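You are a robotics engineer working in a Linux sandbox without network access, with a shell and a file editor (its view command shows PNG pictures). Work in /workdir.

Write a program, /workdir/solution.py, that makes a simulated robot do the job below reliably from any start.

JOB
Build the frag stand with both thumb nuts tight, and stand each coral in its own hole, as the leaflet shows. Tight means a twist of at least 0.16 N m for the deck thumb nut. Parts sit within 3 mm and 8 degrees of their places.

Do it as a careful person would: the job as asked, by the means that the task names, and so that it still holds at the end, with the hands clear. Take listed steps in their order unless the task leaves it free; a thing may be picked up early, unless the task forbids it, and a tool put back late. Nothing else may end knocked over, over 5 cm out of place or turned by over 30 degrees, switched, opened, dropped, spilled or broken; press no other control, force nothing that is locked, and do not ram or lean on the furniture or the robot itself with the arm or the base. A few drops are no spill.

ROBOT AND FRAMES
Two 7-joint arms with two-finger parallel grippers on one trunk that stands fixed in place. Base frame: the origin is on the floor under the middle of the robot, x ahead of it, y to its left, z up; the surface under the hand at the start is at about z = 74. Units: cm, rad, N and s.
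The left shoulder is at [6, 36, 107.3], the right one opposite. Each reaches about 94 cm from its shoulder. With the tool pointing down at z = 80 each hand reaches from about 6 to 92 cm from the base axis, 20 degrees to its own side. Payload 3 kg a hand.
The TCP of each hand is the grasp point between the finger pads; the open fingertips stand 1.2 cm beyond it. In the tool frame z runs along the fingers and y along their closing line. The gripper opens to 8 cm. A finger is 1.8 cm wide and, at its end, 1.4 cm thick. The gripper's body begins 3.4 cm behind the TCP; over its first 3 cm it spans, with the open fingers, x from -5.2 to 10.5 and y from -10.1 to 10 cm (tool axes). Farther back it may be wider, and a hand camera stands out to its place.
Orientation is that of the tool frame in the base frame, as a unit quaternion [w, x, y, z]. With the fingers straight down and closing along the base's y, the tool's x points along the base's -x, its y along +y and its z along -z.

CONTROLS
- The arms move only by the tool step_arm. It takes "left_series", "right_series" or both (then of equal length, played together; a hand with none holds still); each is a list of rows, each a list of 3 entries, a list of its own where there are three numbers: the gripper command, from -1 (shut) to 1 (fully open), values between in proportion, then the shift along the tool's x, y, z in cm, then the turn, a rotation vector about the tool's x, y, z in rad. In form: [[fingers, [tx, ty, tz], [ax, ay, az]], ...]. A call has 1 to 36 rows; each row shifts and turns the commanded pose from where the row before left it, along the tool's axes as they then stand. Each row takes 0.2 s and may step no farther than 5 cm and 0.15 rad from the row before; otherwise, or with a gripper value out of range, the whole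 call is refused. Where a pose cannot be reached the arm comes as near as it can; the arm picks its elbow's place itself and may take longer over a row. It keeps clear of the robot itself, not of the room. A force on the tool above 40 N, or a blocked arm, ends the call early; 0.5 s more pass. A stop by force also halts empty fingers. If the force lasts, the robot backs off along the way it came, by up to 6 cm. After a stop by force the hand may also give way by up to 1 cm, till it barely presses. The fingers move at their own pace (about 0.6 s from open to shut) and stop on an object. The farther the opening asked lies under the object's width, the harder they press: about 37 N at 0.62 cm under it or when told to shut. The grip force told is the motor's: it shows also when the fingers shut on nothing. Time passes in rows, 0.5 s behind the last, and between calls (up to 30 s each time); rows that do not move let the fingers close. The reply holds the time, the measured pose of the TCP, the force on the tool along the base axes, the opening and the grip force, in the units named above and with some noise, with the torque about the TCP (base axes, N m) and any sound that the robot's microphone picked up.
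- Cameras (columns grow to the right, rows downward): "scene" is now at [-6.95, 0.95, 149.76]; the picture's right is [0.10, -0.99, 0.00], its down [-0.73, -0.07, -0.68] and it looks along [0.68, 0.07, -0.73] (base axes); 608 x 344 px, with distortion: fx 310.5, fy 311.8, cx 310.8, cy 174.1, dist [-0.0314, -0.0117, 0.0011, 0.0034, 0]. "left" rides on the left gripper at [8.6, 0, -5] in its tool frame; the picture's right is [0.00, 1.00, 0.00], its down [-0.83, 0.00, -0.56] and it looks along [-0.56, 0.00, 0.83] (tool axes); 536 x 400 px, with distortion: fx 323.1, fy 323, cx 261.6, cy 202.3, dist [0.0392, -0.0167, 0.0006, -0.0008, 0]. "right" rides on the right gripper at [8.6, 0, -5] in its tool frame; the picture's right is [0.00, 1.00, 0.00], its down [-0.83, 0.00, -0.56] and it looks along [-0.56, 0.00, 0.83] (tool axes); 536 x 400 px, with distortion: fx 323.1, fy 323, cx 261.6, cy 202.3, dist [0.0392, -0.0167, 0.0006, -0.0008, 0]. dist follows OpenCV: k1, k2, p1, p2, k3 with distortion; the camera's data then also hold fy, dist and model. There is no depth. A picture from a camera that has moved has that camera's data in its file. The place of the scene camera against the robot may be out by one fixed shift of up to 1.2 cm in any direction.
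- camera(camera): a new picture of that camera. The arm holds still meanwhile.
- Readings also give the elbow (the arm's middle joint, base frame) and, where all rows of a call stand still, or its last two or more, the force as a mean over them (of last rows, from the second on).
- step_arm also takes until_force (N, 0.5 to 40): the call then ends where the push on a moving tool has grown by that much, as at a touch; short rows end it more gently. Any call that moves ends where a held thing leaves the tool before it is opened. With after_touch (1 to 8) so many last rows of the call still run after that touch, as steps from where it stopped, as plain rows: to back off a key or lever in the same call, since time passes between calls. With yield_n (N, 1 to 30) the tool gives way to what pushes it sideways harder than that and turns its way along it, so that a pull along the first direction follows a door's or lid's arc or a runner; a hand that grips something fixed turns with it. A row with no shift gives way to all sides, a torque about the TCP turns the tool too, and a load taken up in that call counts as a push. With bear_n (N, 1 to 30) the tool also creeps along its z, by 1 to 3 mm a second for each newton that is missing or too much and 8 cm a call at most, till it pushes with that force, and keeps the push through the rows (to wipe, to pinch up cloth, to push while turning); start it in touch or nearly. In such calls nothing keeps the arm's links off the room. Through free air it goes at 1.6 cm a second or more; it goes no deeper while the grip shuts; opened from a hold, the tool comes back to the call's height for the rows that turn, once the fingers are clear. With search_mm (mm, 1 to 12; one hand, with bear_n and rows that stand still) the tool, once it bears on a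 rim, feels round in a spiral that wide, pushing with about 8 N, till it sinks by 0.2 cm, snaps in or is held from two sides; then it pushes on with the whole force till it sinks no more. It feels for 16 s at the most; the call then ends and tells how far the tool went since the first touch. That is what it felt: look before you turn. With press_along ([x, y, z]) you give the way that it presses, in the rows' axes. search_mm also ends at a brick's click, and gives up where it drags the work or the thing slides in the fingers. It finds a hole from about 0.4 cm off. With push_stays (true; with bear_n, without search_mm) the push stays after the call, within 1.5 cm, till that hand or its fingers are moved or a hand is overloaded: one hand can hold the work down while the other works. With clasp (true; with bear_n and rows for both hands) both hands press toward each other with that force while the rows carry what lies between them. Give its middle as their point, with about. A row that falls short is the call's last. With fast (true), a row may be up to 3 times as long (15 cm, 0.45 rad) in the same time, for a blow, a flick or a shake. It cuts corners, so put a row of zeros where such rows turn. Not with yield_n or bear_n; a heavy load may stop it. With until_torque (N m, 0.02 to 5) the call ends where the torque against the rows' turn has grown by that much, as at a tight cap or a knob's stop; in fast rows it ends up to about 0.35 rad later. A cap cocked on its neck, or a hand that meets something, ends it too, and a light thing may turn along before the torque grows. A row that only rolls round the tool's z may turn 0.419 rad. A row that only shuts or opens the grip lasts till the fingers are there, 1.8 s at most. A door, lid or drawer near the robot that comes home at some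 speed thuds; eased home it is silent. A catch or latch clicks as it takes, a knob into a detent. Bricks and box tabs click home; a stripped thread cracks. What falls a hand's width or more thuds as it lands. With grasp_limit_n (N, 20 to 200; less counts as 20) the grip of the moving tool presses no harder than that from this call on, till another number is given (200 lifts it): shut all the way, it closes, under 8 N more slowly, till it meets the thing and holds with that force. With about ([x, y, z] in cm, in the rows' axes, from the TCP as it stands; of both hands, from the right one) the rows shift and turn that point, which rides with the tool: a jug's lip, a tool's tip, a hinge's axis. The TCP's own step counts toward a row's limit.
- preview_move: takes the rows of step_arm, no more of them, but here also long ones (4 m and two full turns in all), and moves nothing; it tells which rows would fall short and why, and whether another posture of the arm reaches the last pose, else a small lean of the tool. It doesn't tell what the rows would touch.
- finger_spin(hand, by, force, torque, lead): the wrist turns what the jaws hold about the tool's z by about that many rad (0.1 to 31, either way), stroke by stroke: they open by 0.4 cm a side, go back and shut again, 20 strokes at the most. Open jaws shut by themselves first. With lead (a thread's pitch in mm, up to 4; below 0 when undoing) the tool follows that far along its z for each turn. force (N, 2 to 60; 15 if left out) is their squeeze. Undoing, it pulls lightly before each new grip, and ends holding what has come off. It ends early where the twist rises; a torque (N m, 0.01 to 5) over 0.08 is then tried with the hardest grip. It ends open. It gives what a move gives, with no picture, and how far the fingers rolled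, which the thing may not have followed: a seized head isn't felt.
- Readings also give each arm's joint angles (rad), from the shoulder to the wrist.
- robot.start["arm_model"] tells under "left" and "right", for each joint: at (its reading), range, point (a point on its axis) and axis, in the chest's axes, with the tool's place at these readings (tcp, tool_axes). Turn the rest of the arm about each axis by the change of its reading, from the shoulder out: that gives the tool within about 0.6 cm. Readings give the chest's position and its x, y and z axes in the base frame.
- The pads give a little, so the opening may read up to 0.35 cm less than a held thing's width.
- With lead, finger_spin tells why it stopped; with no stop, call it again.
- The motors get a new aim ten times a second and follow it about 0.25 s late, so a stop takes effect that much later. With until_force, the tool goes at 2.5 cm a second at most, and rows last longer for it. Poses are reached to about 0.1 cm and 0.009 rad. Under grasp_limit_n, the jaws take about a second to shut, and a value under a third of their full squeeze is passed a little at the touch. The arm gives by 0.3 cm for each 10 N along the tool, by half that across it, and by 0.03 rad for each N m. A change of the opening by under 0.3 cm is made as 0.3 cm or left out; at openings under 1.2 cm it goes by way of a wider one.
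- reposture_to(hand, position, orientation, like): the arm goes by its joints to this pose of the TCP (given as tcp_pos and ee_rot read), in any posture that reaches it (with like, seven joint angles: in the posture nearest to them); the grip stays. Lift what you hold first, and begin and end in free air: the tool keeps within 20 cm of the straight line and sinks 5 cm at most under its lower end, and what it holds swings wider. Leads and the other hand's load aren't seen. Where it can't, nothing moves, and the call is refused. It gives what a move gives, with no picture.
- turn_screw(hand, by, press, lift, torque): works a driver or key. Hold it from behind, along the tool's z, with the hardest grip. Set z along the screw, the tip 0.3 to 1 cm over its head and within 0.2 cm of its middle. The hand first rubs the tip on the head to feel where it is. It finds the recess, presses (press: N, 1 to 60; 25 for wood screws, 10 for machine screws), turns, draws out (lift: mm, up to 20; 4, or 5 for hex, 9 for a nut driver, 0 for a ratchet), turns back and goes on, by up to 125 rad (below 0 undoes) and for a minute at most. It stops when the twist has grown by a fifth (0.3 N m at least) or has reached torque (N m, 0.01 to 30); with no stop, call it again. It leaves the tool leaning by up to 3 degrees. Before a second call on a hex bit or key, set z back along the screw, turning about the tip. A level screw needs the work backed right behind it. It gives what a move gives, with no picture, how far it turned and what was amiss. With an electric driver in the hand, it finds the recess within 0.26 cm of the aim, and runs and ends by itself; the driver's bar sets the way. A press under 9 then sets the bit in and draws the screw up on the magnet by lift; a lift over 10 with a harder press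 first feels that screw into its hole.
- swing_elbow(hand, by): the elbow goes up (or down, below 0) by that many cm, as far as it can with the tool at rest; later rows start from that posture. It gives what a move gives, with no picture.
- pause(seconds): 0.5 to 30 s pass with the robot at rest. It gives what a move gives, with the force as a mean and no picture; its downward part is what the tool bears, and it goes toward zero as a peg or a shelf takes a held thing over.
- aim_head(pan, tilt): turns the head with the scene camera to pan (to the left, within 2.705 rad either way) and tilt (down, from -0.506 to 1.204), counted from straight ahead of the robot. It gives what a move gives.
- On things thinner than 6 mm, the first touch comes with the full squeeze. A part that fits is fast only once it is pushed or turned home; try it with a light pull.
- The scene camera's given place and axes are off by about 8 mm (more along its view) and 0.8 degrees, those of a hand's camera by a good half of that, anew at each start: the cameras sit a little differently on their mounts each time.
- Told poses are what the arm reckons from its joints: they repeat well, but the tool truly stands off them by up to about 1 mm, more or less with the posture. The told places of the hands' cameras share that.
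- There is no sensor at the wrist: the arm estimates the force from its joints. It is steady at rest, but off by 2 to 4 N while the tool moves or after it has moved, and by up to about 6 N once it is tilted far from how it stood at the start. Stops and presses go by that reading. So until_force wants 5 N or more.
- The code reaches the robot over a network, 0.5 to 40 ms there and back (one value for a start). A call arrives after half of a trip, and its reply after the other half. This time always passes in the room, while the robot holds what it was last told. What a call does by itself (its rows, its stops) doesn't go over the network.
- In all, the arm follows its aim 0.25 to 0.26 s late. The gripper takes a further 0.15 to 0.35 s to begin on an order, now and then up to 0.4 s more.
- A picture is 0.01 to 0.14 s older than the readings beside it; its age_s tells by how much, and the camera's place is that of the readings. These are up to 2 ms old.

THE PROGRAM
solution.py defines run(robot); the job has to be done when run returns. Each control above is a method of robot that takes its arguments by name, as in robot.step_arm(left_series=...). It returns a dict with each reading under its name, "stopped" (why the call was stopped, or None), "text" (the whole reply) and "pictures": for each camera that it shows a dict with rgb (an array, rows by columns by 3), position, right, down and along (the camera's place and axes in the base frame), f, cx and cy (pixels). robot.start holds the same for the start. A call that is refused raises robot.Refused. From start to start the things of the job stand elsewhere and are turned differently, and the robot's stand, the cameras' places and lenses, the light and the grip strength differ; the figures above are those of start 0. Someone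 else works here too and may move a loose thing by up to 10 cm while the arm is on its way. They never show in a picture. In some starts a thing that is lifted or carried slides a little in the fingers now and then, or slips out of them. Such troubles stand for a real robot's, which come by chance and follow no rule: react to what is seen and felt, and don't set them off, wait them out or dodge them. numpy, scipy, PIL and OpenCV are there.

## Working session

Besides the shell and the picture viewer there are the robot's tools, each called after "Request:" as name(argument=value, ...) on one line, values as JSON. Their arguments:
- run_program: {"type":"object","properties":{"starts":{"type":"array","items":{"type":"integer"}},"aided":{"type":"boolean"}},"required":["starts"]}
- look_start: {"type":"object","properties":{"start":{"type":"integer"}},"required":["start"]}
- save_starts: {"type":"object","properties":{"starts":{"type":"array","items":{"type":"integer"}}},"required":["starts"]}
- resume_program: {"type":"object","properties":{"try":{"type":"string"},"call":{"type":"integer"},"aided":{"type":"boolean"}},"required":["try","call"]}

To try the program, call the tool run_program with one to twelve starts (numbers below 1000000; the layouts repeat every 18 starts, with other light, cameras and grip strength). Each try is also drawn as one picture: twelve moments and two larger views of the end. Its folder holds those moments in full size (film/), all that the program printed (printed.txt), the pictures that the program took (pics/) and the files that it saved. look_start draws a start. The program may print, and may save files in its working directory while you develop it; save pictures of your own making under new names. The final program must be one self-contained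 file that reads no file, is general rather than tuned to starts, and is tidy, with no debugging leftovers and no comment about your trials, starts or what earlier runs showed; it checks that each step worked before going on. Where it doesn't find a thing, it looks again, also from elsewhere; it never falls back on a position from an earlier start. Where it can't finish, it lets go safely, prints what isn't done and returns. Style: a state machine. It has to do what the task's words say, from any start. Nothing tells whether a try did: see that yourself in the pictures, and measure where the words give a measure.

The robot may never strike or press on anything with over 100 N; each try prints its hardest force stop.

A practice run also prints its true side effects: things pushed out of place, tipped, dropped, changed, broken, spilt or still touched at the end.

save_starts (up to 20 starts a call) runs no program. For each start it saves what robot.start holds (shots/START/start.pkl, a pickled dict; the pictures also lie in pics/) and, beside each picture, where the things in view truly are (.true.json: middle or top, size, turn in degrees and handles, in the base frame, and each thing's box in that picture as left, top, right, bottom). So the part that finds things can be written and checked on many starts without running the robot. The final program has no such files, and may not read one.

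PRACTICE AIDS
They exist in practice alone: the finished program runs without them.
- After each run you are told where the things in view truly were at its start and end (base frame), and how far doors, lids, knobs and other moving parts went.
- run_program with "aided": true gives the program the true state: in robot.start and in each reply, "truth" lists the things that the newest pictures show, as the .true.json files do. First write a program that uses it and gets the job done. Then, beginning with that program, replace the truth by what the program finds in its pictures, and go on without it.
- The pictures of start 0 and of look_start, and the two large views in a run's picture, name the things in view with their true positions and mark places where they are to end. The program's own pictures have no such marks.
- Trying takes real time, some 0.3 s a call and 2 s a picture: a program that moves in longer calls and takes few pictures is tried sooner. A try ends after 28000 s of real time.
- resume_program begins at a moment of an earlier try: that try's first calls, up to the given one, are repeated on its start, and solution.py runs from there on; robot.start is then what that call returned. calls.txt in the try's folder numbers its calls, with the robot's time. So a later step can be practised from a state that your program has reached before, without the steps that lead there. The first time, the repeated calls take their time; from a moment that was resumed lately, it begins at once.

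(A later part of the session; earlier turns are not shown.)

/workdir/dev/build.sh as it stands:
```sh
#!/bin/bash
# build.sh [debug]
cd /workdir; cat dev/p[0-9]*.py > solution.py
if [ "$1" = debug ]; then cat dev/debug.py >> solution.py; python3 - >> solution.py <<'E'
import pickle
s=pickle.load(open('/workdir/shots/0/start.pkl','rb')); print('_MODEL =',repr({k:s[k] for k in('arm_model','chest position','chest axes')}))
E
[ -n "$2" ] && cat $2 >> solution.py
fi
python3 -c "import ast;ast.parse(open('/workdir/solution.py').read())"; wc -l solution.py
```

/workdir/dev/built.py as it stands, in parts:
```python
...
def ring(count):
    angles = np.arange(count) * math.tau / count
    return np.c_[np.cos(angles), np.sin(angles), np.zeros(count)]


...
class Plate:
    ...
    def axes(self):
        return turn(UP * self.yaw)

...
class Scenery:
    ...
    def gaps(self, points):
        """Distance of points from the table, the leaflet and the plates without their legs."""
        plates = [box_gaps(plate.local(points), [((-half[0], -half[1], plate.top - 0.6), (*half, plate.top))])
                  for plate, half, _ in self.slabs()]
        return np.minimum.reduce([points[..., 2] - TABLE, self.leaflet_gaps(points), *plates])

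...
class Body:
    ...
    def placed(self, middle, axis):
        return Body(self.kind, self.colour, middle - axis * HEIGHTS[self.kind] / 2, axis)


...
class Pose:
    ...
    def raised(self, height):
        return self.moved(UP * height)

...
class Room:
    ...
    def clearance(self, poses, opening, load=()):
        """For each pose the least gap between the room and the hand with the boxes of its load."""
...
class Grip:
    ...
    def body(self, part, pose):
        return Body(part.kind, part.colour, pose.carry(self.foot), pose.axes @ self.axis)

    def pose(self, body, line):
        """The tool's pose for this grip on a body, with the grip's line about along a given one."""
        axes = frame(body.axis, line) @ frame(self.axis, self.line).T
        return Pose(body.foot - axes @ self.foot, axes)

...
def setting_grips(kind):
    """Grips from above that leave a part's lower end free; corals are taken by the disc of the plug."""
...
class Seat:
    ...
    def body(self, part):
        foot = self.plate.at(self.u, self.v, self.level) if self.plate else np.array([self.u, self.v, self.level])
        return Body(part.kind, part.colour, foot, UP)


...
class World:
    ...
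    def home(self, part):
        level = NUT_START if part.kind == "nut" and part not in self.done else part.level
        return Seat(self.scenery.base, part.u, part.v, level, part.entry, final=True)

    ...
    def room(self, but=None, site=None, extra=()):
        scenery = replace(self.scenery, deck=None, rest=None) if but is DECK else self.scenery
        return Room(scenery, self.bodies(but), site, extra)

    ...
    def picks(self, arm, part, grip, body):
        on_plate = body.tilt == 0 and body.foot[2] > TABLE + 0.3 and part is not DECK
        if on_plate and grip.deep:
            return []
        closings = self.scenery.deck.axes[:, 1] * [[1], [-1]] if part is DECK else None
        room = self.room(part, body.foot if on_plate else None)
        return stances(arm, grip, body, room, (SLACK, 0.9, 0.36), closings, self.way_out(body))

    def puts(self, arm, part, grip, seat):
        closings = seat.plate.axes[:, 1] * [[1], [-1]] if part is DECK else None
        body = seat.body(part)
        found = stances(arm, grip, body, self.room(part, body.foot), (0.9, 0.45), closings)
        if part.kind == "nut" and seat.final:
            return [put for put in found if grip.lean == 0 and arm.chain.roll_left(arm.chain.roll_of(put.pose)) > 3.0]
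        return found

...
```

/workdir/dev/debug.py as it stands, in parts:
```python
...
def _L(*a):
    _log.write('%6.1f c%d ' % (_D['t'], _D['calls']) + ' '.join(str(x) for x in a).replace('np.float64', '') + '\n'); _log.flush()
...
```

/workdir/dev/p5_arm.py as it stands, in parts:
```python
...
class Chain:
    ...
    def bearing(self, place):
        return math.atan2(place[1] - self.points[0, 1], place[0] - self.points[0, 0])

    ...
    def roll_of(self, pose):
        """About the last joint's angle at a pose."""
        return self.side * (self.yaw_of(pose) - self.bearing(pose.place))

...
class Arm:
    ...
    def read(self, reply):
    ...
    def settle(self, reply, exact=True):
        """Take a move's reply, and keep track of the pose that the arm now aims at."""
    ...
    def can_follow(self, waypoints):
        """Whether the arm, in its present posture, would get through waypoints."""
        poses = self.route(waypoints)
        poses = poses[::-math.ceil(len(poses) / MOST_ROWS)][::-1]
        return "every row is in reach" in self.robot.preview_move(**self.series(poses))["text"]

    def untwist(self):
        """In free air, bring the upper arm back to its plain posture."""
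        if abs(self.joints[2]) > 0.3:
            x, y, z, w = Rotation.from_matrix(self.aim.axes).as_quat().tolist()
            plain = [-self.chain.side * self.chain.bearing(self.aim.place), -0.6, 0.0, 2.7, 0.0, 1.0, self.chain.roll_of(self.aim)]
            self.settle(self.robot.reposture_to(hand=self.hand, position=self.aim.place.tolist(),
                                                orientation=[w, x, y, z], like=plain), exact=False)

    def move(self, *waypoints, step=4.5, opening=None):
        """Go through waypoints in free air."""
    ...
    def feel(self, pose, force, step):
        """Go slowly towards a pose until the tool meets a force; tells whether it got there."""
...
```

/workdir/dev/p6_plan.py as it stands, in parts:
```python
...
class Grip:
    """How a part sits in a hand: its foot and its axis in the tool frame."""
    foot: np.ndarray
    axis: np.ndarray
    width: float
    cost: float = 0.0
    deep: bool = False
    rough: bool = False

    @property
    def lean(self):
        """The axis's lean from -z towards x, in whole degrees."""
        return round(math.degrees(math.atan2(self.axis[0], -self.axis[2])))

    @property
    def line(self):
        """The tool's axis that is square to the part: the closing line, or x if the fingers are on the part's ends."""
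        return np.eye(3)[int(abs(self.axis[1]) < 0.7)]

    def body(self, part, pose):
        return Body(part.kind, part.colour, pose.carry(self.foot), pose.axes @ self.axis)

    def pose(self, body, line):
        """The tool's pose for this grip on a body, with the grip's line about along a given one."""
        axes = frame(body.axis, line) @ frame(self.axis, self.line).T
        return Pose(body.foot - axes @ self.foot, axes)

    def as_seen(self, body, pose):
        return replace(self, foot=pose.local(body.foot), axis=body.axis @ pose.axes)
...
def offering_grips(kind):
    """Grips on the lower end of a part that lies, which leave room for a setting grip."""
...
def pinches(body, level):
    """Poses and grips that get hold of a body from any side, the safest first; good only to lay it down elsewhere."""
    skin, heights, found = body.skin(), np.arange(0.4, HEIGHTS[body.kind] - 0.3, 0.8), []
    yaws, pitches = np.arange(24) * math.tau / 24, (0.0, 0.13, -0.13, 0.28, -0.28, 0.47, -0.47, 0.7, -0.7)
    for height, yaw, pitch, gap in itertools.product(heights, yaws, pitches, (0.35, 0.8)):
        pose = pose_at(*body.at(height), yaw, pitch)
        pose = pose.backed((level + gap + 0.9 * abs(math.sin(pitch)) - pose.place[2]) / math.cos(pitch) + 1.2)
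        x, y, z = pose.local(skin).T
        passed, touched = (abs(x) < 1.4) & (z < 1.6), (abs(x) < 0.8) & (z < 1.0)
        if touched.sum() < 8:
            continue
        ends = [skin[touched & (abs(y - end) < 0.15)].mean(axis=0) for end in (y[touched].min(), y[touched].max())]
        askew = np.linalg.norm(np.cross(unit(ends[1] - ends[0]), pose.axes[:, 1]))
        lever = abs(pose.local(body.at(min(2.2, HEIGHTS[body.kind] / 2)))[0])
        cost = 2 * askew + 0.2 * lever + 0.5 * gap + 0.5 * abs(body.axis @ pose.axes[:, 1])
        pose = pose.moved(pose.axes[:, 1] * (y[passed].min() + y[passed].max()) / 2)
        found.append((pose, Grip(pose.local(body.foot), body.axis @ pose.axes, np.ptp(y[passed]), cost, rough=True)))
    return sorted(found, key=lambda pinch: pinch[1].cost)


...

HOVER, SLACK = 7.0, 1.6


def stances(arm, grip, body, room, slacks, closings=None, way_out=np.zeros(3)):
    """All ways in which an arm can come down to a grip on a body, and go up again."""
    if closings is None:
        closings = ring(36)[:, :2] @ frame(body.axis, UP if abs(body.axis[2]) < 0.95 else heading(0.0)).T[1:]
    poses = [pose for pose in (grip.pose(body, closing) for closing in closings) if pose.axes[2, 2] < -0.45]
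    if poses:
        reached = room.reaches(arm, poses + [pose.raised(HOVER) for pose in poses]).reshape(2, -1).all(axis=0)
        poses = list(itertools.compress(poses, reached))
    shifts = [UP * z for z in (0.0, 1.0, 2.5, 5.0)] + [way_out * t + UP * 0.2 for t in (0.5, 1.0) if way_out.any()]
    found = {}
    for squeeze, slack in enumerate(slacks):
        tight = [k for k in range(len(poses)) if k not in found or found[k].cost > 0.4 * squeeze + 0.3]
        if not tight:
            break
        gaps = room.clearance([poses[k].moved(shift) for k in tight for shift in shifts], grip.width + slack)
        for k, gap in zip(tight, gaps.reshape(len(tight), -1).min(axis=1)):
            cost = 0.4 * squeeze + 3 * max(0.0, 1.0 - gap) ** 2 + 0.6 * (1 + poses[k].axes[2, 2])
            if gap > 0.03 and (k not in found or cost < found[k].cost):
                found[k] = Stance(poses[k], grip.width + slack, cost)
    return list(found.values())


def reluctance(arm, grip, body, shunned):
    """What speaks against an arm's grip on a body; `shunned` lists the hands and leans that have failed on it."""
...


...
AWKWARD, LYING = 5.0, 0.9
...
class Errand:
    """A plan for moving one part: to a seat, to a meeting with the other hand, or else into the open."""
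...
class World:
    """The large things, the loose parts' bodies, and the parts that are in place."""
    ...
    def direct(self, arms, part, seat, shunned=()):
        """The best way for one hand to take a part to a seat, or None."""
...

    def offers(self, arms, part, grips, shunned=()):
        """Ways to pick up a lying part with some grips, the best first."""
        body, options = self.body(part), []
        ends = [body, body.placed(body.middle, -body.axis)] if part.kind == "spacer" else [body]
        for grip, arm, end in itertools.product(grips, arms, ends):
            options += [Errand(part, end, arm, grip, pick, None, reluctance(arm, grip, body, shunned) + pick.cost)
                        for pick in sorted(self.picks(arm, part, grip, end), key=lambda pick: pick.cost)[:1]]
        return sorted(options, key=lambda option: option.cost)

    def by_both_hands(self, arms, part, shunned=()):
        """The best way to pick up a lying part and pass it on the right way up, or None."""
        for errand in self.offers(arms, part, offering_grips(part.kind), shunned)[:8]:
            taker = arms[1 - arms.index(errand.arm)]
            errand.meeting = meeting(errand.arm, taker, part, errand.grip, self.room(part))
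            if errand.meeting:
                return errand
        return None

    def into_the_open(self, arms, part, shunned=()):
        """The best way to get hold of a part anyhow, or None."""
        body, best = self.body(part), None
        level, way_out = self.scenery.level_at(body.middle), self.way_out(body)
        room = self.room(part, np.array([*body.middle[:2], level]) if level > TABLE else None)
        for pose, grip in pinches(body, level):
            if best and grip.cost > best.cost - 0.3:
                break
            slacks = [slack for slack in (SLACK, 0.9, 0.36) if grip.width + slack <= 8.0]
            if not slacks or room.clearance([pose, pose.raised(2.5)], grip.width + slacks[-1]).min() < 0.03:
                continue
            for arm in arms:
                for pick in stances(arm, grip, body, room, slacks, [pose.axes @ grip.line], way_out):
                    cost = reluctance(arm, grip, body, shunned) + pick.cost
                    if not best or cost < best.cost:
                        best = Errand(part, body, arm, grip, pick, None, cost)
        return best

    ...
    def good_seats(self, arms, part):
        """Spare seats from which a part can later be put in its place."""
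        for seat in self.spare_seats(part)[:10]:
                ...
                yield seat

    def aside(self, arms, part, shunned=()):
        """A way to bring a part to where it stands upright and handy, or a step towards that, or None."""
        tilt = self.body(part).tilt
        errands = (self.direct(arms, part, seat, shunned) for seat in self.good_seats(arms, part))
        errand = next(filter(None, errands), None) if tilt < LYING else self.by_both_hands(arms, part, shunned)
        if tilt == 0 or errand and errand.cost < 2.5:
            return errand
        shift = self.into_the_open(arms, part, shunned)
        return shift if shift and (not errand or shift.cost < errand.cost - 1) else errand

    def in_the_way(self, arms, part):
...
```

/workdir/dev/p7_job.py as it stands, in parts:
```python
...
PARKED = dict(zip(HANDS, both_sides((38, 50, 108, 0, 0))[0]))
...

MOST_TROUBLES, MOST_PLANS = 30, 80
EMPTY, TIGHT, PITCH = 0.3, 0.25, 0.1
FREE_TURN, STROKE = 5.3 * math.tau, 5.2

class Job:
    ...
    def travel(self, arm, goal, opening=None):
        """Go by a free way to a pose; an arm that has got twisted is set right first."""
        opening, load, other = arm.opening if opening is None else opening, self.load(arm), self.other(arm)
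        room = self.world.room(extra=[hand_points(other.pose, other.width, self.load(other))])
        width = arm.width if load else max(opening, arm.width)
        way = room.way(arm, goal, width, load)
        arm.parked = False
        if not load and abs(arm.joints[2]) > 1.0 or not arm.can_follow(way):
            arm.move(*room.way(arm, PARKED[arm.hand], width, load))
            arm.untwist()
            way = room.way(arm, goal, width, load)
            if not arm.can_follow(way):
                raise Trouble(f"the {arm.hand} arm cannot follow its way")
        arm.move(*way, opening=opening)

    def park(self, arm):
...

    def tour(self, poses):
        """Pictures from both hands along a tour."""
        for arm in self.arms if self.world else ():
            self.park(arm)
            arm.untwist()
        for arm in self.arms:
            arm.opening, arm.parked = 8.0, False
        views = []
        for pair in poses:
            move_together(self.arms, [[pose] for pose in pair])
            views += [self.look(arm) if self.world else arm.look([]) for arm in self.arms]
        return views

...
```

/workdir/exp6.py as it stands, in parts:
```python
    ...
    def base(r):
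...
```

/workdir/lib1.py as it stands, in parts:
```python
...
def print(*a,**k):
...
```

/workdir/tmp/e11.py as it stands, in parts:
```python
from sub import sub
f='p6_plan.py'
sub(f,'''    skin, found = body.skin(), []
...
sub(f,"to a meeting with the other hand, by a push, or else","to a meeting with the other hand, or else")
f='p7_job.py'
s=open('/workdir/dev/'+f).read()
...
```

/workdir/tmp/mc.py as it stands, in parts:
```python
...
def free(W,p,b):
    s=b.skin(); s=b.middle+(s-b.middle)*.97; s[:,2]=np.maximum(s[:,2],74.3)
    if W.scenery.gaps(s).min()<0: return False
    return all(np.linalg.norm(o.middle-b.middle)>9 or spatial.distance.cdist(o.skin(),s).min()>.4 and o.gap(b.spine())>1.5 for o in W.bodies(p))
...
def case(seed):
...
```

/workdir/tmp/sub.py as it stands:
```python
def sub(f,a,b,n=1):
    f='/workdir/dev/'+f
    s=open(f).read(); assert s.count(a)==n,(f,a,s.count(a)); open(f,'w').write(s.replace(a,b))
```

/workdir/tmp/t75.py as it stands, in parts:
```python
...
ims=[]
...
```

View /workdir/tmp/a.png

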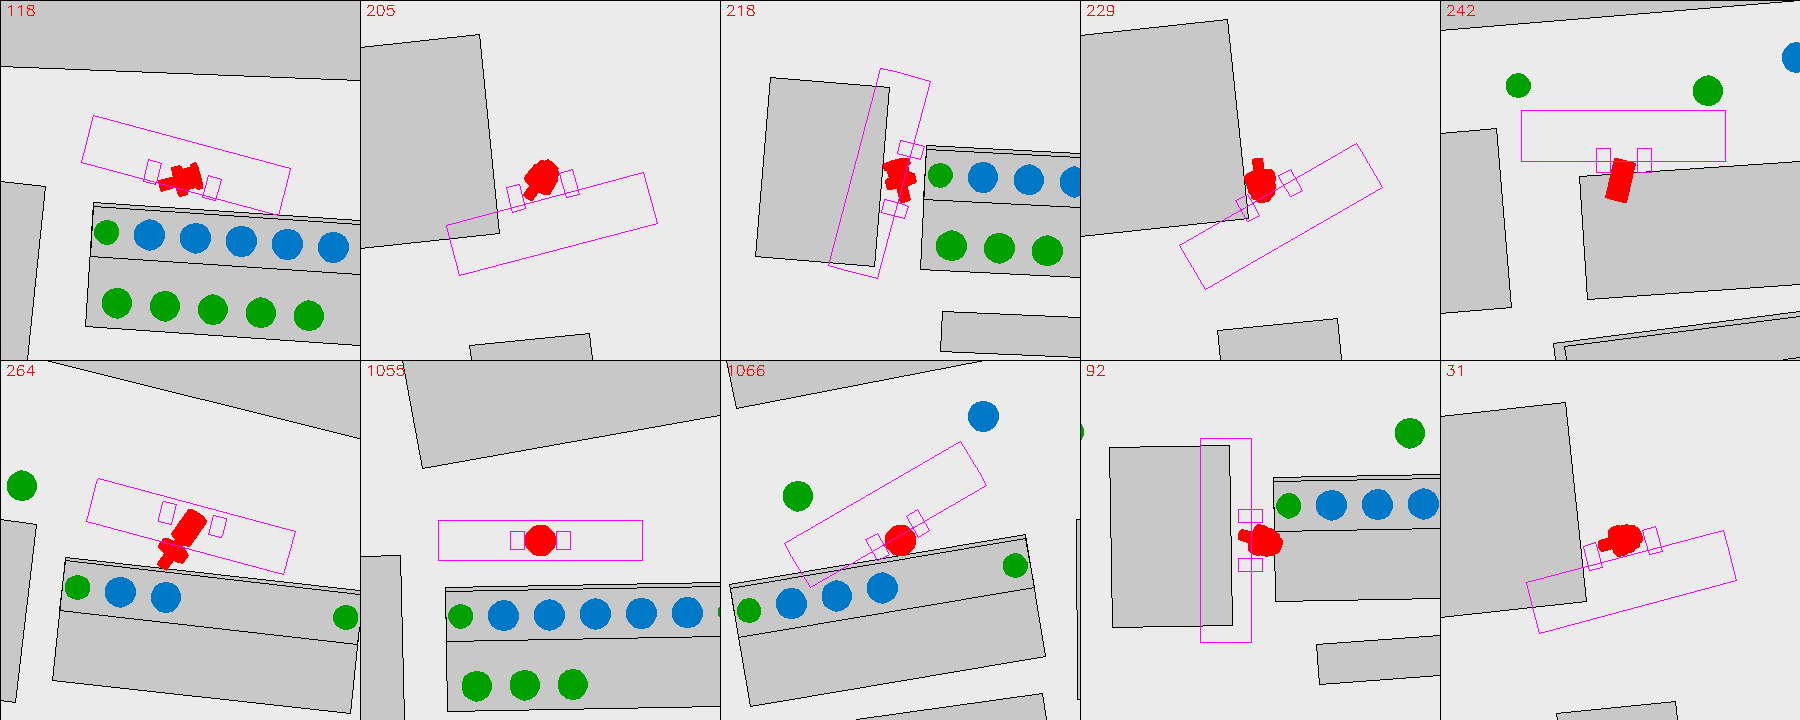

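```bash
cd /workdir/tmp && python3 t75.py 1003 1021 1043 1050 1064; cat > t76.py <<'E'
from mcmap import *
for s in sys.argv[1:]:
    L,W,p=case(int(s)); b=W.body(p); room=W.room(p); print(s,b)
    for g in setting_grips(p.kind):
        poses=[g.pose(b,c) for c in ring(36)]; gu=np.min([room.clearance([q.raised(z) for q in poses],g.width+.36) for z in (0,1,2.5,5)],axis=0)
        print('  ',g.lean,gu.max().round(2),[len(W.picks(a,p,g,b)) for a in arms],[len(W.puts(a,p,g,W.home(p))) for a in arms])
E
python3 t76.py 1003 1021
```

```text
1003 3456 best gap 0.52 ik 2921 0.52 reach 2921 0.52 [0. 0. 0.]
    [ 55.99 -33.67  76.28] [-0.   -0.45 -0.89] [-0.   -0.89  0.45] 3.0399999618530273 0.7441935768880927
1021 3456 best gap 0.04 ik 2832 0.04 reach 2832 0.04 [0. 0. 0.]
    [62.64 38.73 76.28] [ 0.    0.45 -0.89] [0.   0.89 0.45] 3.0399999618530273 0.7441935768880927
1043 3456 best gap 0.70 ik 3357 0.7 reach 3356 0.7 [0. 0. 0.]
    [ 57.35 -21.28  76.28] [-0.45  0.   -0.89] [-0.89  0.    0.45] 2.9637808158421954 0.7441935768880923
1050 3456 best gap 0.23 ik 2820 0.23 reach 2766 0.23 [0. 0. 0.]
    [ 69.1  -23.25  76.28] [ 0.    0.45 -0.89] [0.   0.89 0.45] 3.0399999618530273 0.6717317712274418
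1064 3456 best gap 1.04 ik 2587 1.04 reach 2575 1.04 [0. 0. 0.]
    [ 77.95 -23.59  76.28] [ 0.45 -0.   -0.89] [ 0.89 -0.    0.45] 2.9637808158421954 0.7441935768881016
1003 Body(kind='branch', colour='purple', foot=array([ 55.99, -31.78,  74.  ]), axis=array([0., 0., 1.]))
   0 -0.51 [0, 0] [29, 29]
   10 -0.45 [0, 0] [27, 26]
   -10 -0.45 [0, 0] [24, 25]
   20 -0.31 [0, 0] [28, 27]
   -20 -0.31 [0, 0] [23, 24]
   32 -0.46 [0, 0] [23, 21]
   -32 -0.46 [0, 0] [13, 16]
   44 -0.48 [0, 0] [22, 16]
   -44 -3.41 [0, 0] [10, 10]
   53 -0.59 [0, 0] [17, 9]
1021 Body(kind='branch', colour='pink', foot=array([62.64, 36.84, 74.  ]), axis=array([0., 0., 1.]))
   0 -0.51 [0, 0] [16, 15]
   10 -0.3 [0, 0] [14, 11]
   -10 -0.3 [0, 0] [6, 12]
   20 -0.24 [0, 0] [12, 7]
   -20 -0.24 [0, 0] [4, 12]
   32 -0.36 [0, 0] [13, 11]
   -32 -0.36 [0, 0] [3, 10]
   44 -0.49 [0, 0] [11, 14]
   -44 -3.41 [0, 0] [0, 10]
   53 -0.59 [0, 0] [9, 9]
```

View /workdir/tmp/a.png

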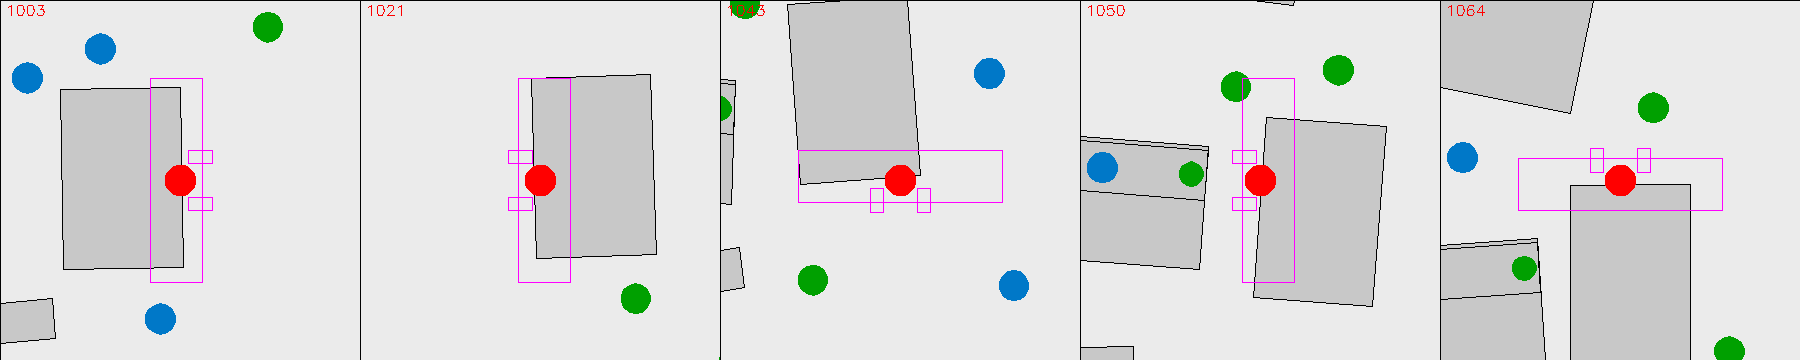

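```bash
cd /workdir/tmp && cat > e12.py <<'E'
from sub import sub
f='p6_plan.py'
sub(f,'''        if touched.sum() < 8:
''','''        if touched.sum() < 8 or z.min() < -3.1:
''')
sub(f,"closings=None, way_out=np.zeros(3)):","closings=None, way_out=np.zeros(3), least=0.03):")
sub(f,"if gap > 0.03 and (k not","if gap > least and (k not")
sub(f,'''            if not slacks or room.clearance([pose, pose.raised(2.5)], grip.width + slacks[-1]).min() < 0.03:
                continue
            for arm in arms:
                for pick in stances(arm, grip, body, room, slacks, [pose.axes @ grip.line], way_out):
''','''            if not slacks or (room.clearance([pose, pose.raised(HOVER)], grip.width + 0.36) < [GRAZING, 0.2]).any():
                continue
            for arm in arms:
                for pick in stances(arm, grip, body, room, slacks, [pose.axes @ grip.line], way_out, GRAZING):
''')
sub(f,"HOVER, SLACK = 7.0, 1.6","HOVER, SLACK, GRAZING = 7.0, 1.6, -0.35")
sub(f,'''        tilt = self.body(part).tilt
        errands = (self.direct(arms, part, seat, shunned) for seat in self.good_seats(arms, part))
        errand = next(filter(None, errands), None) if tilt < LYING else self.by_both_hands(arms, part, shunned)
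        if tilt == 0 or errand and errand.cost < 2.5:
            return errand
        shift = self.into_the_open(arms, part, shunned)
        return shift if shift and (not errand or shift.cost < errand.cost - 1) else errand
''','''        body, errand = self.body(part), None
        if body.tilt > LYING:
            errand = self.by_both_hands(arms, part, shunned)
        elif any(self.picks(arm, part, grip, body) for grip in setting_grips(part.kind) for arm in arms):
            errands = (self.direct(arms, part, seat, shunned) for seat in self.good_seats(arms, part))
            errand = next(filter(None, errands), None)
        if body.tilt == 0 or errand and errand.cost < 2.5:
            return errand
        shift = self.into_the_open(arms, part, shunned)
        return shift if shift and shift.cost < (errand.cost if errand else AWKWARD) - 1 else errand
''')
sub(f,'''    def offers(self, arms, part, grips, shunned=()):
        """Ways to pick up a lying part with some grips, the best first."""
        body, options = self.body(part), []
        ends = [body, body.placed(body.middle, -body.axis)] if part.kind == "spacer" else [body]
        for grip, arm, end in itertools.product(grips, arms, ends):
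            options += [Errand(part, end, arm, grip, pick, None, reluctance(arm, grip, body, shunned) + pick.cost)
                        for pick in sorted(self.picks(arm, part, grip, end), key=lambda pick: pick.cost)[:1]]
        return sorted(options, key=lambda option: option.cost)

    def by_both_hands(self, arms, part, shunned=()):
        """The best way to pick up a lying part and pass it on the right way up, or None."""
        for errand in self.offers(arms, part, offering_grips(part.kind), shunned)[:8]:
''','''    def by_both_hands(self, arms, part, shunned=()):
        """The best way to pick up a lying part and pass it on the right way up, or None."""
        body, options = self.body(part), []
        ends = [body, body.placed(body.middle, -body.axis)] if part.kind == "spacer" else [body]
        for grip, arm, end in itertools.product(offering_grips(part.kind), arms, ends):
            options += [Errand(part, end, arm, grip, pick, None, reluctance(arm, grip, body, shunned) + pick.cost)
                        for pick in sorted(self.picks(arm, part, grip, end), key=lambda pick: pick.cost)[:1]]
        for errand in sorted(options, key=lambda option: option.cost)[:8]:
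''')
f='p5_arm.py'
sub(f,'''    def untwist(self):
        """In free air, bring the upper arm back to its plain posture."""
        if abs(self.joints[2]) > 0.3:
            x, y, z, w = Rotation.from_matrix(self.aim.axes).as_quat().tolist()
            plain = [-self.chain.side * self.chain.bearing(self.aim.place), -0.6, 0.0, 2.7, 0.0, 1.0, self.chain.roll_of(self.aim)]
            self.settle(self.robot.reposture_to(hand=self.hand, position=self.aim.place.tolist(),
                                                orientation=[w, x, y, z], like=plain), exact=False)
''','''    @property
    def twisted(self):
        """How far the upper arm or the wrist is from its plain posture; over 1 is awkward."""
        return max(abs(self.joints[2]), abs(self.joints[4]) / 2.3)

    def untwist(self, pose):
        """Go by the joints, through free air, to the plain posture at a pose."""
        x, y, z, w = Rotation.from_matrix(pose.axes).as_quat().tolist()
        plain = [-self.chain.side * self.chain.bearing(pose.place), -0.6, 0.0, 2.7, 0.0, 1.0, self.chain.roll_of(pose)]
        reply = self.robot.reposture_to(hand=self.hand, position=pose.place.tolist(), orientation=[w, x, y, z], like=plain)
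        self.settle(reply, exact=False)
''')
f='p7_job.py'
sub(f,'''        if not load and abs(arm.joints[2]) > 1.0 or not arm.can_follow(way):
            arm.move(*room.way(arm, PARKED[arm.hand], width, load))
            arm.untwist()
            way = room.way(arm, goal, width, load)
''','''        if not load and arm.twisted > 1.0 or not arm.can_follow(way):
            back = room.way(arm, PARKED[arm.hand], width, load)
            if arm.can_follow(back):
                arm.move(*back)
            else:
                arm.feel(arm.aim.raised(max(0.0, FREE_AIR + 4 - arm.pose.place[2])), 12.0, 2.0)
            if arm.pose.place[2] > FREE_AIR:
                arm.untwist(PARKED[arm.hand])
            way = room.way(arm, goal, width, load)
''')
sub(f,'''            self.park(arm)
            arm.untwist()
''','''            self.park(arm)
            if arm.twisted > 0.3:
                arm.untwist(arm.aim)
''')
sub(f,"MOST_TROUBLES, MOST_PLANS = 30, 80\n","MOST_TROUBLES, MOST_PLANS = 30, 80\nFREE_AIR = 93.0\n")
E
python3 e12.py; python3 - <<'E'
s=open('/workdir/tmp/mc.py').read()
s=s.replace("    if W.scenery.gaps(s).min()<0: return False","    if W.scenery.gaps(s).min()<(0 if b.tilt else .15): return False")
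open('/workdir/tmp/mc.py','w').write(s)
E
export OMP_NUM_THREADS=1 OPENBLAS_NUM_THREADS=1; (timeout 400 python3 mc.py 31 51 61 92 118 205 206 218 229 242 264 >o1 & timeout 400 python3 mc.py 1000:1300 > o2; wait); cat o1; wc -l o2; cat o2 | grep -v "\['direct"
cat > x3.py <<'E'

# ---- pinch test: shift lying corals about with random pinches
import random as _random
_P = dict(n=0, rng=None)
_pinches0 = pinches
def pinches(body, level):
    P = _pinches0(body, level); lo = _P['rng'].choice([0.0, 0.3, 0.55, 0.8, 0.8, 0.93])
    return [p for p in P if lo <= abs(p[1].axis[1]) <= lo + .25 and abs(p[0].axes[2, 2]) <= _P['lean']]
_next0 = World.next_errand
def next_errand(s, arms, shunned, settled):
    _P['rng'] = _P['rng'] or _random.Random(int(s.scenery.base.x * 1e4))
    _P['n'] += 1; _P['lean'] = _P['rng'].choice([1, 1, .97, .9])
    L = [p for p, b in s.loose.items() if b.tilt > .5] or [p for p in s.loose if p.kind in ('dome', 'polyp')]
    if _P['n'] > 9: return None
    for _ in range(5):
        e = s.into_the_open(arms, _P['rng'].choice(L))
        if e: _L('   PINCH', e.part, 'axis', e.grip.axis, 'foot', e.grip.foot, 'w %.2f cost %.2f' % (e.grip.width, e.grip.cost)); return e
World.next_errand = next_errand
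E
cd ..; dev/build.sh debug tmp/x3.py
```

```text
31 9 yellow dome coral [92.7, -13.9, 75.5] ['STUCK'] 10
51 6 purple polyp coral [76.9, 7.4, 75.4] ['STUCK'] 12
61 7 pink branch coral [60.4, 2.9, 75.4] ['other', 'shift 1.4 1.6'] 33
92 8 red dome coral [65.8, 14.5, 75.5] ['shift 0.7 3.8'] 4
118 7 purple polyp coral [75.7, -9.6, 75.4] ['shift 1.1 5.0'] 11
205 9 yellow dome coral [91.9, -14.5, 75.5] ['shift 1.1 6.2'] 15
206 9 yellow dome coral [97.2, -21.7, 75.5] ['STUCK'] 50
218 10 purple polyp coral [59.9, 14.3, 75.4] ['shift 1.1 4.8'] 10
229 9 yellow dome coral [90.4, -11.7, 75.5] ['STUCK'] 8
242 13 black spacer [68.1, 8.9, 75.1] ['shift 1.0 5.0'] 25
264 2 pink branch coral [78.6, -2.8, 75.4] ['STUCK'] 44
300 o2
1011 5 green branch coral [66.9, -20.8, 77.3] ['other', 'direct 0.1'] 3
1055 8 orange polyp coral [76.8, 3.7, 76.1] ['shift 0.2 5.0'] 11
1070 2 purple branch coral [83.8, -3.4, 77.3] ['STUCK'] 3
1122 14 purple polyp coral [71.4, -2.3, 76.1] ['shift 0.5 4.9'] 11
1176 8 orange polyp coral [75.8, -1.8, 76.1] ['STUCK'] 12
1199 10 purple polyp coral [60.9, 13.5, 76.1] ['shift 0.4 4.1'] 7
1231 7 purple polyp coral [76.9, -3.0, 76.1] ['shift 0.6 4.8'] 7
1268 14 purple polyp coral [72.1, -0.8, 76.1] ['shift 0.7 6.1'] 12
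2605 solution.py
```

Request:
run_program(starts=[134,136,138,140,141,143], aided=true)

```text
start 134: the program ran to its end; ended at 821 s after 522 calls; force stops 0; side effects: none; picture: runs/036_start134/film.png
truly, at the start (base frame, cm): frag stand base middle [66.1, -1.8, 78.3], turned -89.0 degrees; upper deck middle [54.3, -5.1, 76.2], turned -86.0 degrees; deck spacer middle [46.7, 15.8, 76.0], turned -143.0 degrees; deck spacer middle [55.8, -41.9, 76.0], turned -100.0 degrees; purple branch coral middle [46.3, -22.0, 77.3], turned 120.0 degrees; green branch coral middle [53.1, -31.0, 77.3], turned 167.0 degrees; pink branch coral middle [53.3, 29.5, 77.3], turned 47.0 degrees; blue branch coral middle [77.5, -14.5, 77.3], turned -173.0 degrees; yellow branch coral middle [52.3, -25.1, 77.3], turned 56.0 degrees; red dome coral middle [67.2, 15.0, 75.5], turned -132.0 degrees; green polyp coral middle [64.0, -38.9, 76.1], turned -39.0 degrees; teal dome coral middle [76.5, 33.6, 76.2], turned 31.0 degrees; orange polyp coral middle [76.4, -0.4, 76.1], turned 93.0 degrees; yellow dome coral middle [46.9, -15.7, 76.2], turned -1.0 degrees; purple polyp coral middle [68.5, 40.0, 76.1], turned -64.0 degrees; deck thumb nut middle [47.5, 33.7, 74.8], turned 116.0 degrees
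truly, at the end (base frame, cm): frag stand base middle [66.1, -1.8, 78.3], turned -89.0 degrees; upper deck middle [54.3, -5.1, 76.2], turned -86.0 degrees; deck spacer middle [46.7, 15.8, 76.0], turned -143.0 degrees; deck spacer middle [55.8, -41.9, 76.0], turned -100.0 degrees; purple branch coral middle [46.3, -22.0, 77.3], turned 120.0 degrees; green branch coral middle [53.1, -31.0, 77.3], turned 167.0 degrees; pink branch coral middle [53.3, 29.5, 77.3], turned 47.0 degrees; blue branch coral middle [77.5, -14.5, 77.3], turned -173.0 degrees; yellow branch coral middle [52.3, -25.1, 77.3], turned 56.0 degrees; red dome coral middle [49.9, 23.9, 75.5], turned -147.0 degrees; green polyp coral middle [64.0, -38.9, 76.1], turned -39.0 degrees; teal dome coral middle [76.5, 33.6, 76.2], turned 31.0 degrees; orange polyp coral middle [76.4, -0.4, 76.1], turned 93.0 degrees; yellow dome coral middle [46.9, -15.7, 76.2], turned -1.0 degrees; purple polyp coral middle [68.5, 40.0, 76.1], turned -64.0 degrees; deck thumb nut middle [47.5, 33.7, 74.8], turned 116.0 degrees
take: the left hand met something over the red dome coral
choose: the black spacer cannot be found or got at
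Not done: black spacer, black spacer, white deck, blue nut, blue nut, purple branch coral, green branch coral, pink branch coral, blue branch coral, yellow branch coral, red dome coral, green polyp coral, teal dome coral, orange polyp coral, yellow dome coral, purple polyp coral.

start 136: the program ran to its end; ended at 777 s after 537 calls; force stops 0; side effects: none; picture: runs/036_start136/film.png
truly, at the start (base frame, cm): frag stand base middle [56.4, -3.0, 78.3], turned -93.0 degrees; upper deck middle [44.2, -3.8, 76.2], turned -92.0 degrees; deck spacer middle [37.4, 1.5, 76.0], turned 159.0 degrees; deck spacer middle [69.9, -17.9, 76.0], turned -138.0 degrees; purple branch coral middle [67.9, -39.5, 77.3], turned -91.0 degrees; green branch coral middle [66.7, -0.2, 77.3], turned -53.0 degrees; pink branch coral middle [74.4, 0.4, 77.3], turned -156.0 degrees; blue branch coral middle [62.7, -21.3, 77.3], turned -2.0 degrees; yellow branch coral middle [47.6, -40.4, 77.3], turned 57.0 degrees; red dome coral middle [65.9, 35.0, 76.2], turned 113.0 degrees; green polyp coral middle [69.9, -12.0, 76.1], turned 35.0 degrees; teal dome coral middle [44.8, 17.4, 76.2], turned -170.0 degrees; orange polyp coral middle [47.1, 34.5, 76.1], turned -141.0 degrees; yellow dome coral middle [40.5, -30.0, 76.2], turned -30.0 degrees; purple polyp coral middle [59.7, 13.9, 75.5], turned 28.0 degrees; deck thumb nut middle [44.4, 24.3, 74.8], turned 5.0 degrees
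truly, at the end (base frame, cm): frag stand base middle [56.4, -3.0, 78.3], turned -93.0 degrees; upper deck middle [44.2, -3.8, 76.2], turned -92.0 degrees; deck spacer middle [37.4, 1.5, 76.0], turned 159.0 degrees; deck spacer middle [69.9, -17.9, 76.0], turned -138.0 degrees; purple branch coral middle [67.9, -39.5, 77.3], turned -91.0 degrees; green branch coral middle [66.7, -0.2, 77.3], turned -53.0 degrees; pink branch coral middle [74.4, 0.4, 77.3], turned -156.0 degrees; blue branch coral middle [62.7, -21.3, 77.3], turned -2.0 degrees; yellow branch coral middle [47.6, -40.4, 77.3], turned 57.0 degrees; red dome coral middle [65.9, 35.0, 76.2], turned 113.0 degrees; green polyp coral middle [69.9, -12.0, 76.1], turned 35.0 degrees; teal dome coral middle [44.8, 17.4, 76.2], turned -170.0 degrees; orange polyp coral middle [47.1, 34.5, 76.1], turned -141.0 degrees; yellow dome coral middle [40.5, -30.0, 76.2], turned -30.0 degrees; purple polyp coral middle [74.2, 18.3, 75.5], turned 127.0 degrees; deck thumb nut middle [44.4, 24.3, 74.8], turned 5.0 degrees
choose: the black spacer cannot be found or got at
Not done: black spacer, black spacer, white deck, blue nut, blue nut, purple branch coral, green branch coral, pink branch coral, blue branch coral, yellow branch coral, red dome coral, green polyp coral, teal dome coral, orange polyp coral, yellow dome coral, purple polyp coral.

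start 138: the program ran to its end; ended at 842 s after 561 calls; force stops 0; side effects: none; picture: runs/036_start138/film.png
truly, at the start (base frame, cm): frag stand base middle [63.6, 10.5, 78.3], turned -92.0 degrees; upper deck middle [48.7, 8.5, 76.2], turned -82.0 degrees; deck spacer middle [77.8, 15.2, 76.0], turned 97.0 degrees; deck spacer middle [58.8, -32.5, 76.0], turned -142.0 degrees; purple branch coral middle [63.9, -28.1, 75.4], turned -165.0 degrees; green branch coral middle [48.6, -32.5, 77.3], turned 130.0 degrees; pink branch coral middle [76.1, 3.9, 77.3], turned 11.0 degrees; blue branch coral middle [81.2, -16.7, 77.3], turned -94.0 degrees; yellow branch coral middle [69.9, -30.1, 77.3], turned 43.0 degrees; red dome coral middle [71.0, 53.2, 76.2], turned -155.0 degrees; green polyp coral middle [49.3, -12.6, 76.1], turned 10.0 degrees; teal dome coral middle [54.9, 44.7, 76.2], turned -164.0 degrees; orange polyp coral middle [76.0, 24.4, 76.1], turned -161.0 degrees; yellow dome coral middle [76.9, -5.8, 76.2], turned -93.0 degrees; purple polyp coral middle [51.9, 25.1, 76.1], turned 133.0 degrees; deck thumb nut middle [61.9, 46.1, 74.8], turned -17.0 degrees
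truly, at the end (base frame, cm): frag stand base middle [63.6, 10.5, 78.3], turned -92.0 degrees; upper deck middle [48.7, 8.5, 76.2], turned -82.0 degrees; deck spacer middle [77.8, 15.2, 76.0], turned 97.0 degrees; deck spacer middle [58.8, -32.5, 76.0], turned -142.0 degrees; purple branch coral middle [52.9, -24.1, 75.4], turned -161.0 degrees; green branch coral middle [48.6, -32.5, 77.3], turned 130.0 degrees; pink branch coral middle [76.1, 3.9, 77.3], turned 11.0 degrees; blue branch coral middle [81.2, -16.7, 77.3], turned -94.0 degrees; yellow branch coral middle [69.9, -30.1, 77.3], turned 43.0 degrees; red dome coral middle [71.0, 53.2, 76.2], turned -155.0 degrees; green polyp coral middle [49.3, -12.6, 76.1], turned 10.0 degrees; teal dome coral middle [54.9, 44.7, 76.2], turned -164.0 degrees; orange polyp coral middle [76.0, 24.4, 76.1], turned -161.0 degrees; yellow dome coral middle [76.9, -5.8, 76.2], turned -93.0 degrees; purple polyp coral middle [50.2, 29.7, 76.1], turned 136.0 degrees; deck thumb nut middle [61.9, 46.1, 74.8], turned -17.0 degrees
choose: the black spacer cannot be found or got at
Not done: black spacer, black spacer, white deck, blue nut, blue nut, purple branch coral, green branch coral, pink branch coral, blue branch coral, yellow branch coral, red dome coral, green polyp coral, teal dome coral, orange polyp coral, yellow dome coral, purple polyp coral.

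start 140: the program ran to its end; ended at 806 s after 540 calls; force stops 0; side effects: none; picture: runs/036_start140/film.png
truly, at the start (base frame, cm): frag stand base middle [63.0, -0.7, 78.3], turned -86.0 degrees; upper deck middle [50.8, -0.1, 76.2], turned -92.0 degrees; deck spacer middle [62.4, 36.3, 76.0], turned -80.0 degrees; deck spacer middle [62.0, -39.3, 76.0], turned 37.0 degrees; purple branch coral middle [76.1, -36.4, 77.3], turned -134.0 degrees; green branch coral middle [76.8, -24.9, 77.3], turned -90.0 degrees; pink branch coral middle [76.0, 13.3, 75.2], turned 168.0 degrees; blue branch coral middle [50.9, -25.1, 77.3], turned -42.0 degrees; yellow branch coral middle [78.3, -7.9, 77.3], turned -45.0 degrees; red dome coral middle [72.1, 41.5, 76.2], turned -7.0 degrees; green polyp coral middle [59.0, -34.4, 76.1], turned 20.0 degrees; teal dome coral middle [53.2, 36.6, 76.2], turned -21.0 degrees; orange polyp coral middle [47.4, 25.7, 76.1], turned 91.0 degrees; yellow dome coral middle [83.2, -26.9, 76.2], turned -146.0 degrees; purple polyp coral middle [77.5, -2.1, 76.1], turned -64.0 degrees; deck thumb nut middle [79.3, 4.0, 74.8], turned 174.0 degrees
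truly, at the end (base frame, cm): frag stand base middle [63.0, -0.7, 78.3], turned -86.0 degrees; upper deck middle [50.8, -0.1, 76.2], turned -92.0 degrees; deck spacer middle [62.4, 36.3, 76.0], turned -80.0 degrees; deck spacer middle [62.0, -39.3, 76.0], turned 37.0 degrees; purple branch coral middle [76.1, -36.4, 77.3], turned -134.0 degrees; green branch coral middle [76.8, -24.9, 77.3], turned -90.0 degrees; pink branch coral middle [53.7, 20.5, 75.2], turned -75.0 degrees; blue branch coral middle [50.9, -25.1, 77.3], turned -42.0 degrees; yellow branch coral middle [78.3, -7.9, 77.3], turned -45.0 degrees; red dome coral middle [72.1, 41.5, 76.2], turned -7.0 degrees; green polyp coral middle [59.0, -34.4, 76.1], turned 20.0 degrees; teal dome coral middle [53.2, 36.6, 76.2], turned -21.0 degrees; orange polyp coral middle [47.4, 25.7, 76.1], turned 91.0 degrees; yellow dome coral middle [83.2, -26.9, 76.2], turned -146.0 degrees; purple polyp coral middle [77.5, -2.1, 76.1], turned -64.0 degrees; deck thumb nut middle [79.3, 4.0, 74.8], turned 174.0 degrees
choose: the black spacer cannot be found or got at
Not done: black spacer, black spacer, white deck, blue nut, blue nut, purple branch coral, green branch coral, pink branch coral, blue branch coral, yellow branch coral, red dome coral, green polyp coral, teal dome coral, orange polyp coral, yellow dome coral, purple polyp coral.

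start 141: the program ran to its end; ended at 838 s after 525 calls; force stops 0; side effects: none; picture: runs/036_start141/film.png
truly, at the start (base frame, cm): frag stand base middle [66.1, -9.6, 78.3], turned -92.0 degrees; upper deck middle [54.8, -9.0, 76.2], turned -88.0 degrees; deck spacer middle [47.7, -6.7, 76.0], turned -68.0 degrees; deck spacer middle [54.4, -46.6, 76.0], turned -73.0 degrees; purple branch coral middle [72.4, -47.4, 77.3], turned 52.0 degrees; green branch coral middle [80.3, -11.1, 77.3], turned 1.0 degrees; pink branch coral middle [58.9, 31.1, 77.3], turned 167.0 degrees; blue branch coral middle [73.6, -24.5, 75.3], turned -15.0 degrees; yellow branch coral middle [54.8, -29.7, 77.3], turned 104.0 degrees; red dome coral middle [54.7, 11.9, 76.2], turned 139.0 degrees; green polyp coral middle [53.0, -39.8, 76.1], turned 139.0 degrees; teal dome coral middle [65.4, 32.2, 76.2], turned -103.0 degrees; orange polyp coral middle [79.8, 4.3, 76.1], turned 99.0 degrees; yellow dome coral middle [83.9, -19.2, 75.6], turned -72.0 degrees; purple polyp coral middle [55.4, 18.8, 76.1], turned -114.0 degrees; deck thumb nut middle [53.8, 24.6, 74.8], turned -141.0 degrees
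truly, at the end (base frame, cm): frag stand base middle [66.1, -9.3, 78.3], turned -91.0 degrees; upper deck middle [54.8, -9.0, 76.2], turned -88.0 degrees; deck spacer middle [47.7, -6.7, 76.0], turned -68.0 degrees; deck spacer middle [54.4, -46.6, 76.0], turned -73.0 degrees; purple branch coral middle [72.4, -47.4, 77.3], turned 52.0 degrees; green branch coral middle [80.3, -11.1, 77.3], turned 1.0 degrees; pink branch coral middle [58.9, 31.1, 77.3], turned 167.0 degrees; blue branch coral middle [78.2, -24.1, 75.3], turned -88.0 degrees; yellow branch coral middle [54.8, -29.7, 77.3], turned 104.0 degrees; red dome coral middle [54.7, 11.9, 76.2], turned 139.0 degrees; green polyp coral middle [53.0, -39.8, 76.1], turned 139.0 degrees; teal dome coral middle [65.4, 32.2, 76.2], turned -103.0 degrees; orange polyp coral middle [79.8, 4.3, 76.1], turned 99.0 degrees; yellow dome coral middle [77.0, -5.9, 75.5], turned -51.0 degrees; purple polyp coral middle [55.4, 18.8, 76.1], turned -114.0 degrees; deck thumb nut middle [53.8, 24.6, 74.8], turned -141.0 degrees
choose: the black spacer cannot be found or got at
Not done: black spacer, black spacer, white deck, blue nut, blue nut, purple branch coral, green branch coral, pink branch coral, blue branch coral, yellow branch coral, red dome coral, green polyp coral, teal dome coral, orange polyp coral, yellow dome coral, purple polyp coral.

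start 143: the program ran to its end; ended at 914 s after 540 calls; force stops 0; side effects: none; picture: runs/036_start143/film.png
truly, at the start (base frame, cm): frag stand base middle [61.6, 3.2, 78.3], turned -80.0 degrees; upper deck middle [50.3, 1.3, 76.2], turned -82.0 degrees; deck spacer middle [48.0, 33.0, 76.0], turned 98.0 degrees; deck spacer middle [45.6, -9.2, 76.0], turned -76.0 degrees; purple branch coral middle [57.1, -40.3, 77.3], turned 143.0 degrees; green branch coral middle [77.7, -25.3, 77.3], turned 67.0 degrees; pink branch coral middle [80.9, 24.9, 77.3], turned -35.0 degrees; blue branch coral middle [72.6, 0.8, 77.3], turned 58.0 degrees; yellow branch coral middle [81.8, -6.3, 77.3], turned 173.0 degrees; red dome coral middle [54.3, 39.3, 76.2], turned 173.0 degrees; green polyp coral middle [52.8, -35.1, 76.1], turned -123.0 degrees; teal dome coral middle [43.0, 22.2, 76.2], turned -168.0 degrees; orange polyp coral middle [77.9, 35.8, 75.5], turned 94.0 degrees; yellow dome coral middle [58.4, -32.7, 75.5], turned 102.0 degrees; purple polyp coral middle [73.9, 12.2, 76.1], turned -111.0 degrees; deck thumb nut middle [57.6, 21.5, 74.8], turned 7.0 degrees
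truly, at the end (base frame, cm): frag stand base middle [61.6, 3.2, 78.3], turned -80.0 degrees; upper deck middle [50.3, 1.3, 76.2], turned -82.0 degrees; deck spacer middle [48.0, 33.0, 76.0], turned 98.0 degrees; deck spacer middle [45.6, -9.2, 76.0], turned -76.0 degrees; purple branch coral middle [57.1, -40.3, 77.3], turned 143.0 degrees; green branch coral middle [77.7, -25.3, 77.3], turned 67.0 degrees; pink branch coral middle [80.9, 24.9, 77.3], turned -35.0 degrees; blue branch coral middle [72.6, 0.8, 77.3], turned 58.0 degrees; yellow branch coral middle [81.8, -6.3, 77.3], turned 173.0 degrees; red dome coral middle [54.3, 39.3, 76.2], turned 173.0 degrees; green polyp coral middle [52.8, -35.1, 76.1], turned -123.0 degrees; teal dome coral middle [43.0, 22.2, 76.2], turned -168.0 degrees; orange polyp coral middle [73.9, 21.3, 75.5], turned -80.0 degrees; yellow dome coral middle [64.5, -34.8, 75.5], turned 123.0 degrees; purple polyp coral middle [73.9, 12.2, 76.1], turned -111.0 degrees; deck thumb nut middle [57.6, 21.5, 74.8], turned 7.0 degrees
choose: the black spacer cannot be found or got at
Not done: black spacer, black spacer, white deck, blue nut, blue nut, purple branch coral, green branch coral, pink branch coral, blue branch coral, yellow branch coral, red dome coral, green polyp coral, teal dome coral, orange polyp coral, yellow dome coral, purple polyp coral.
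```

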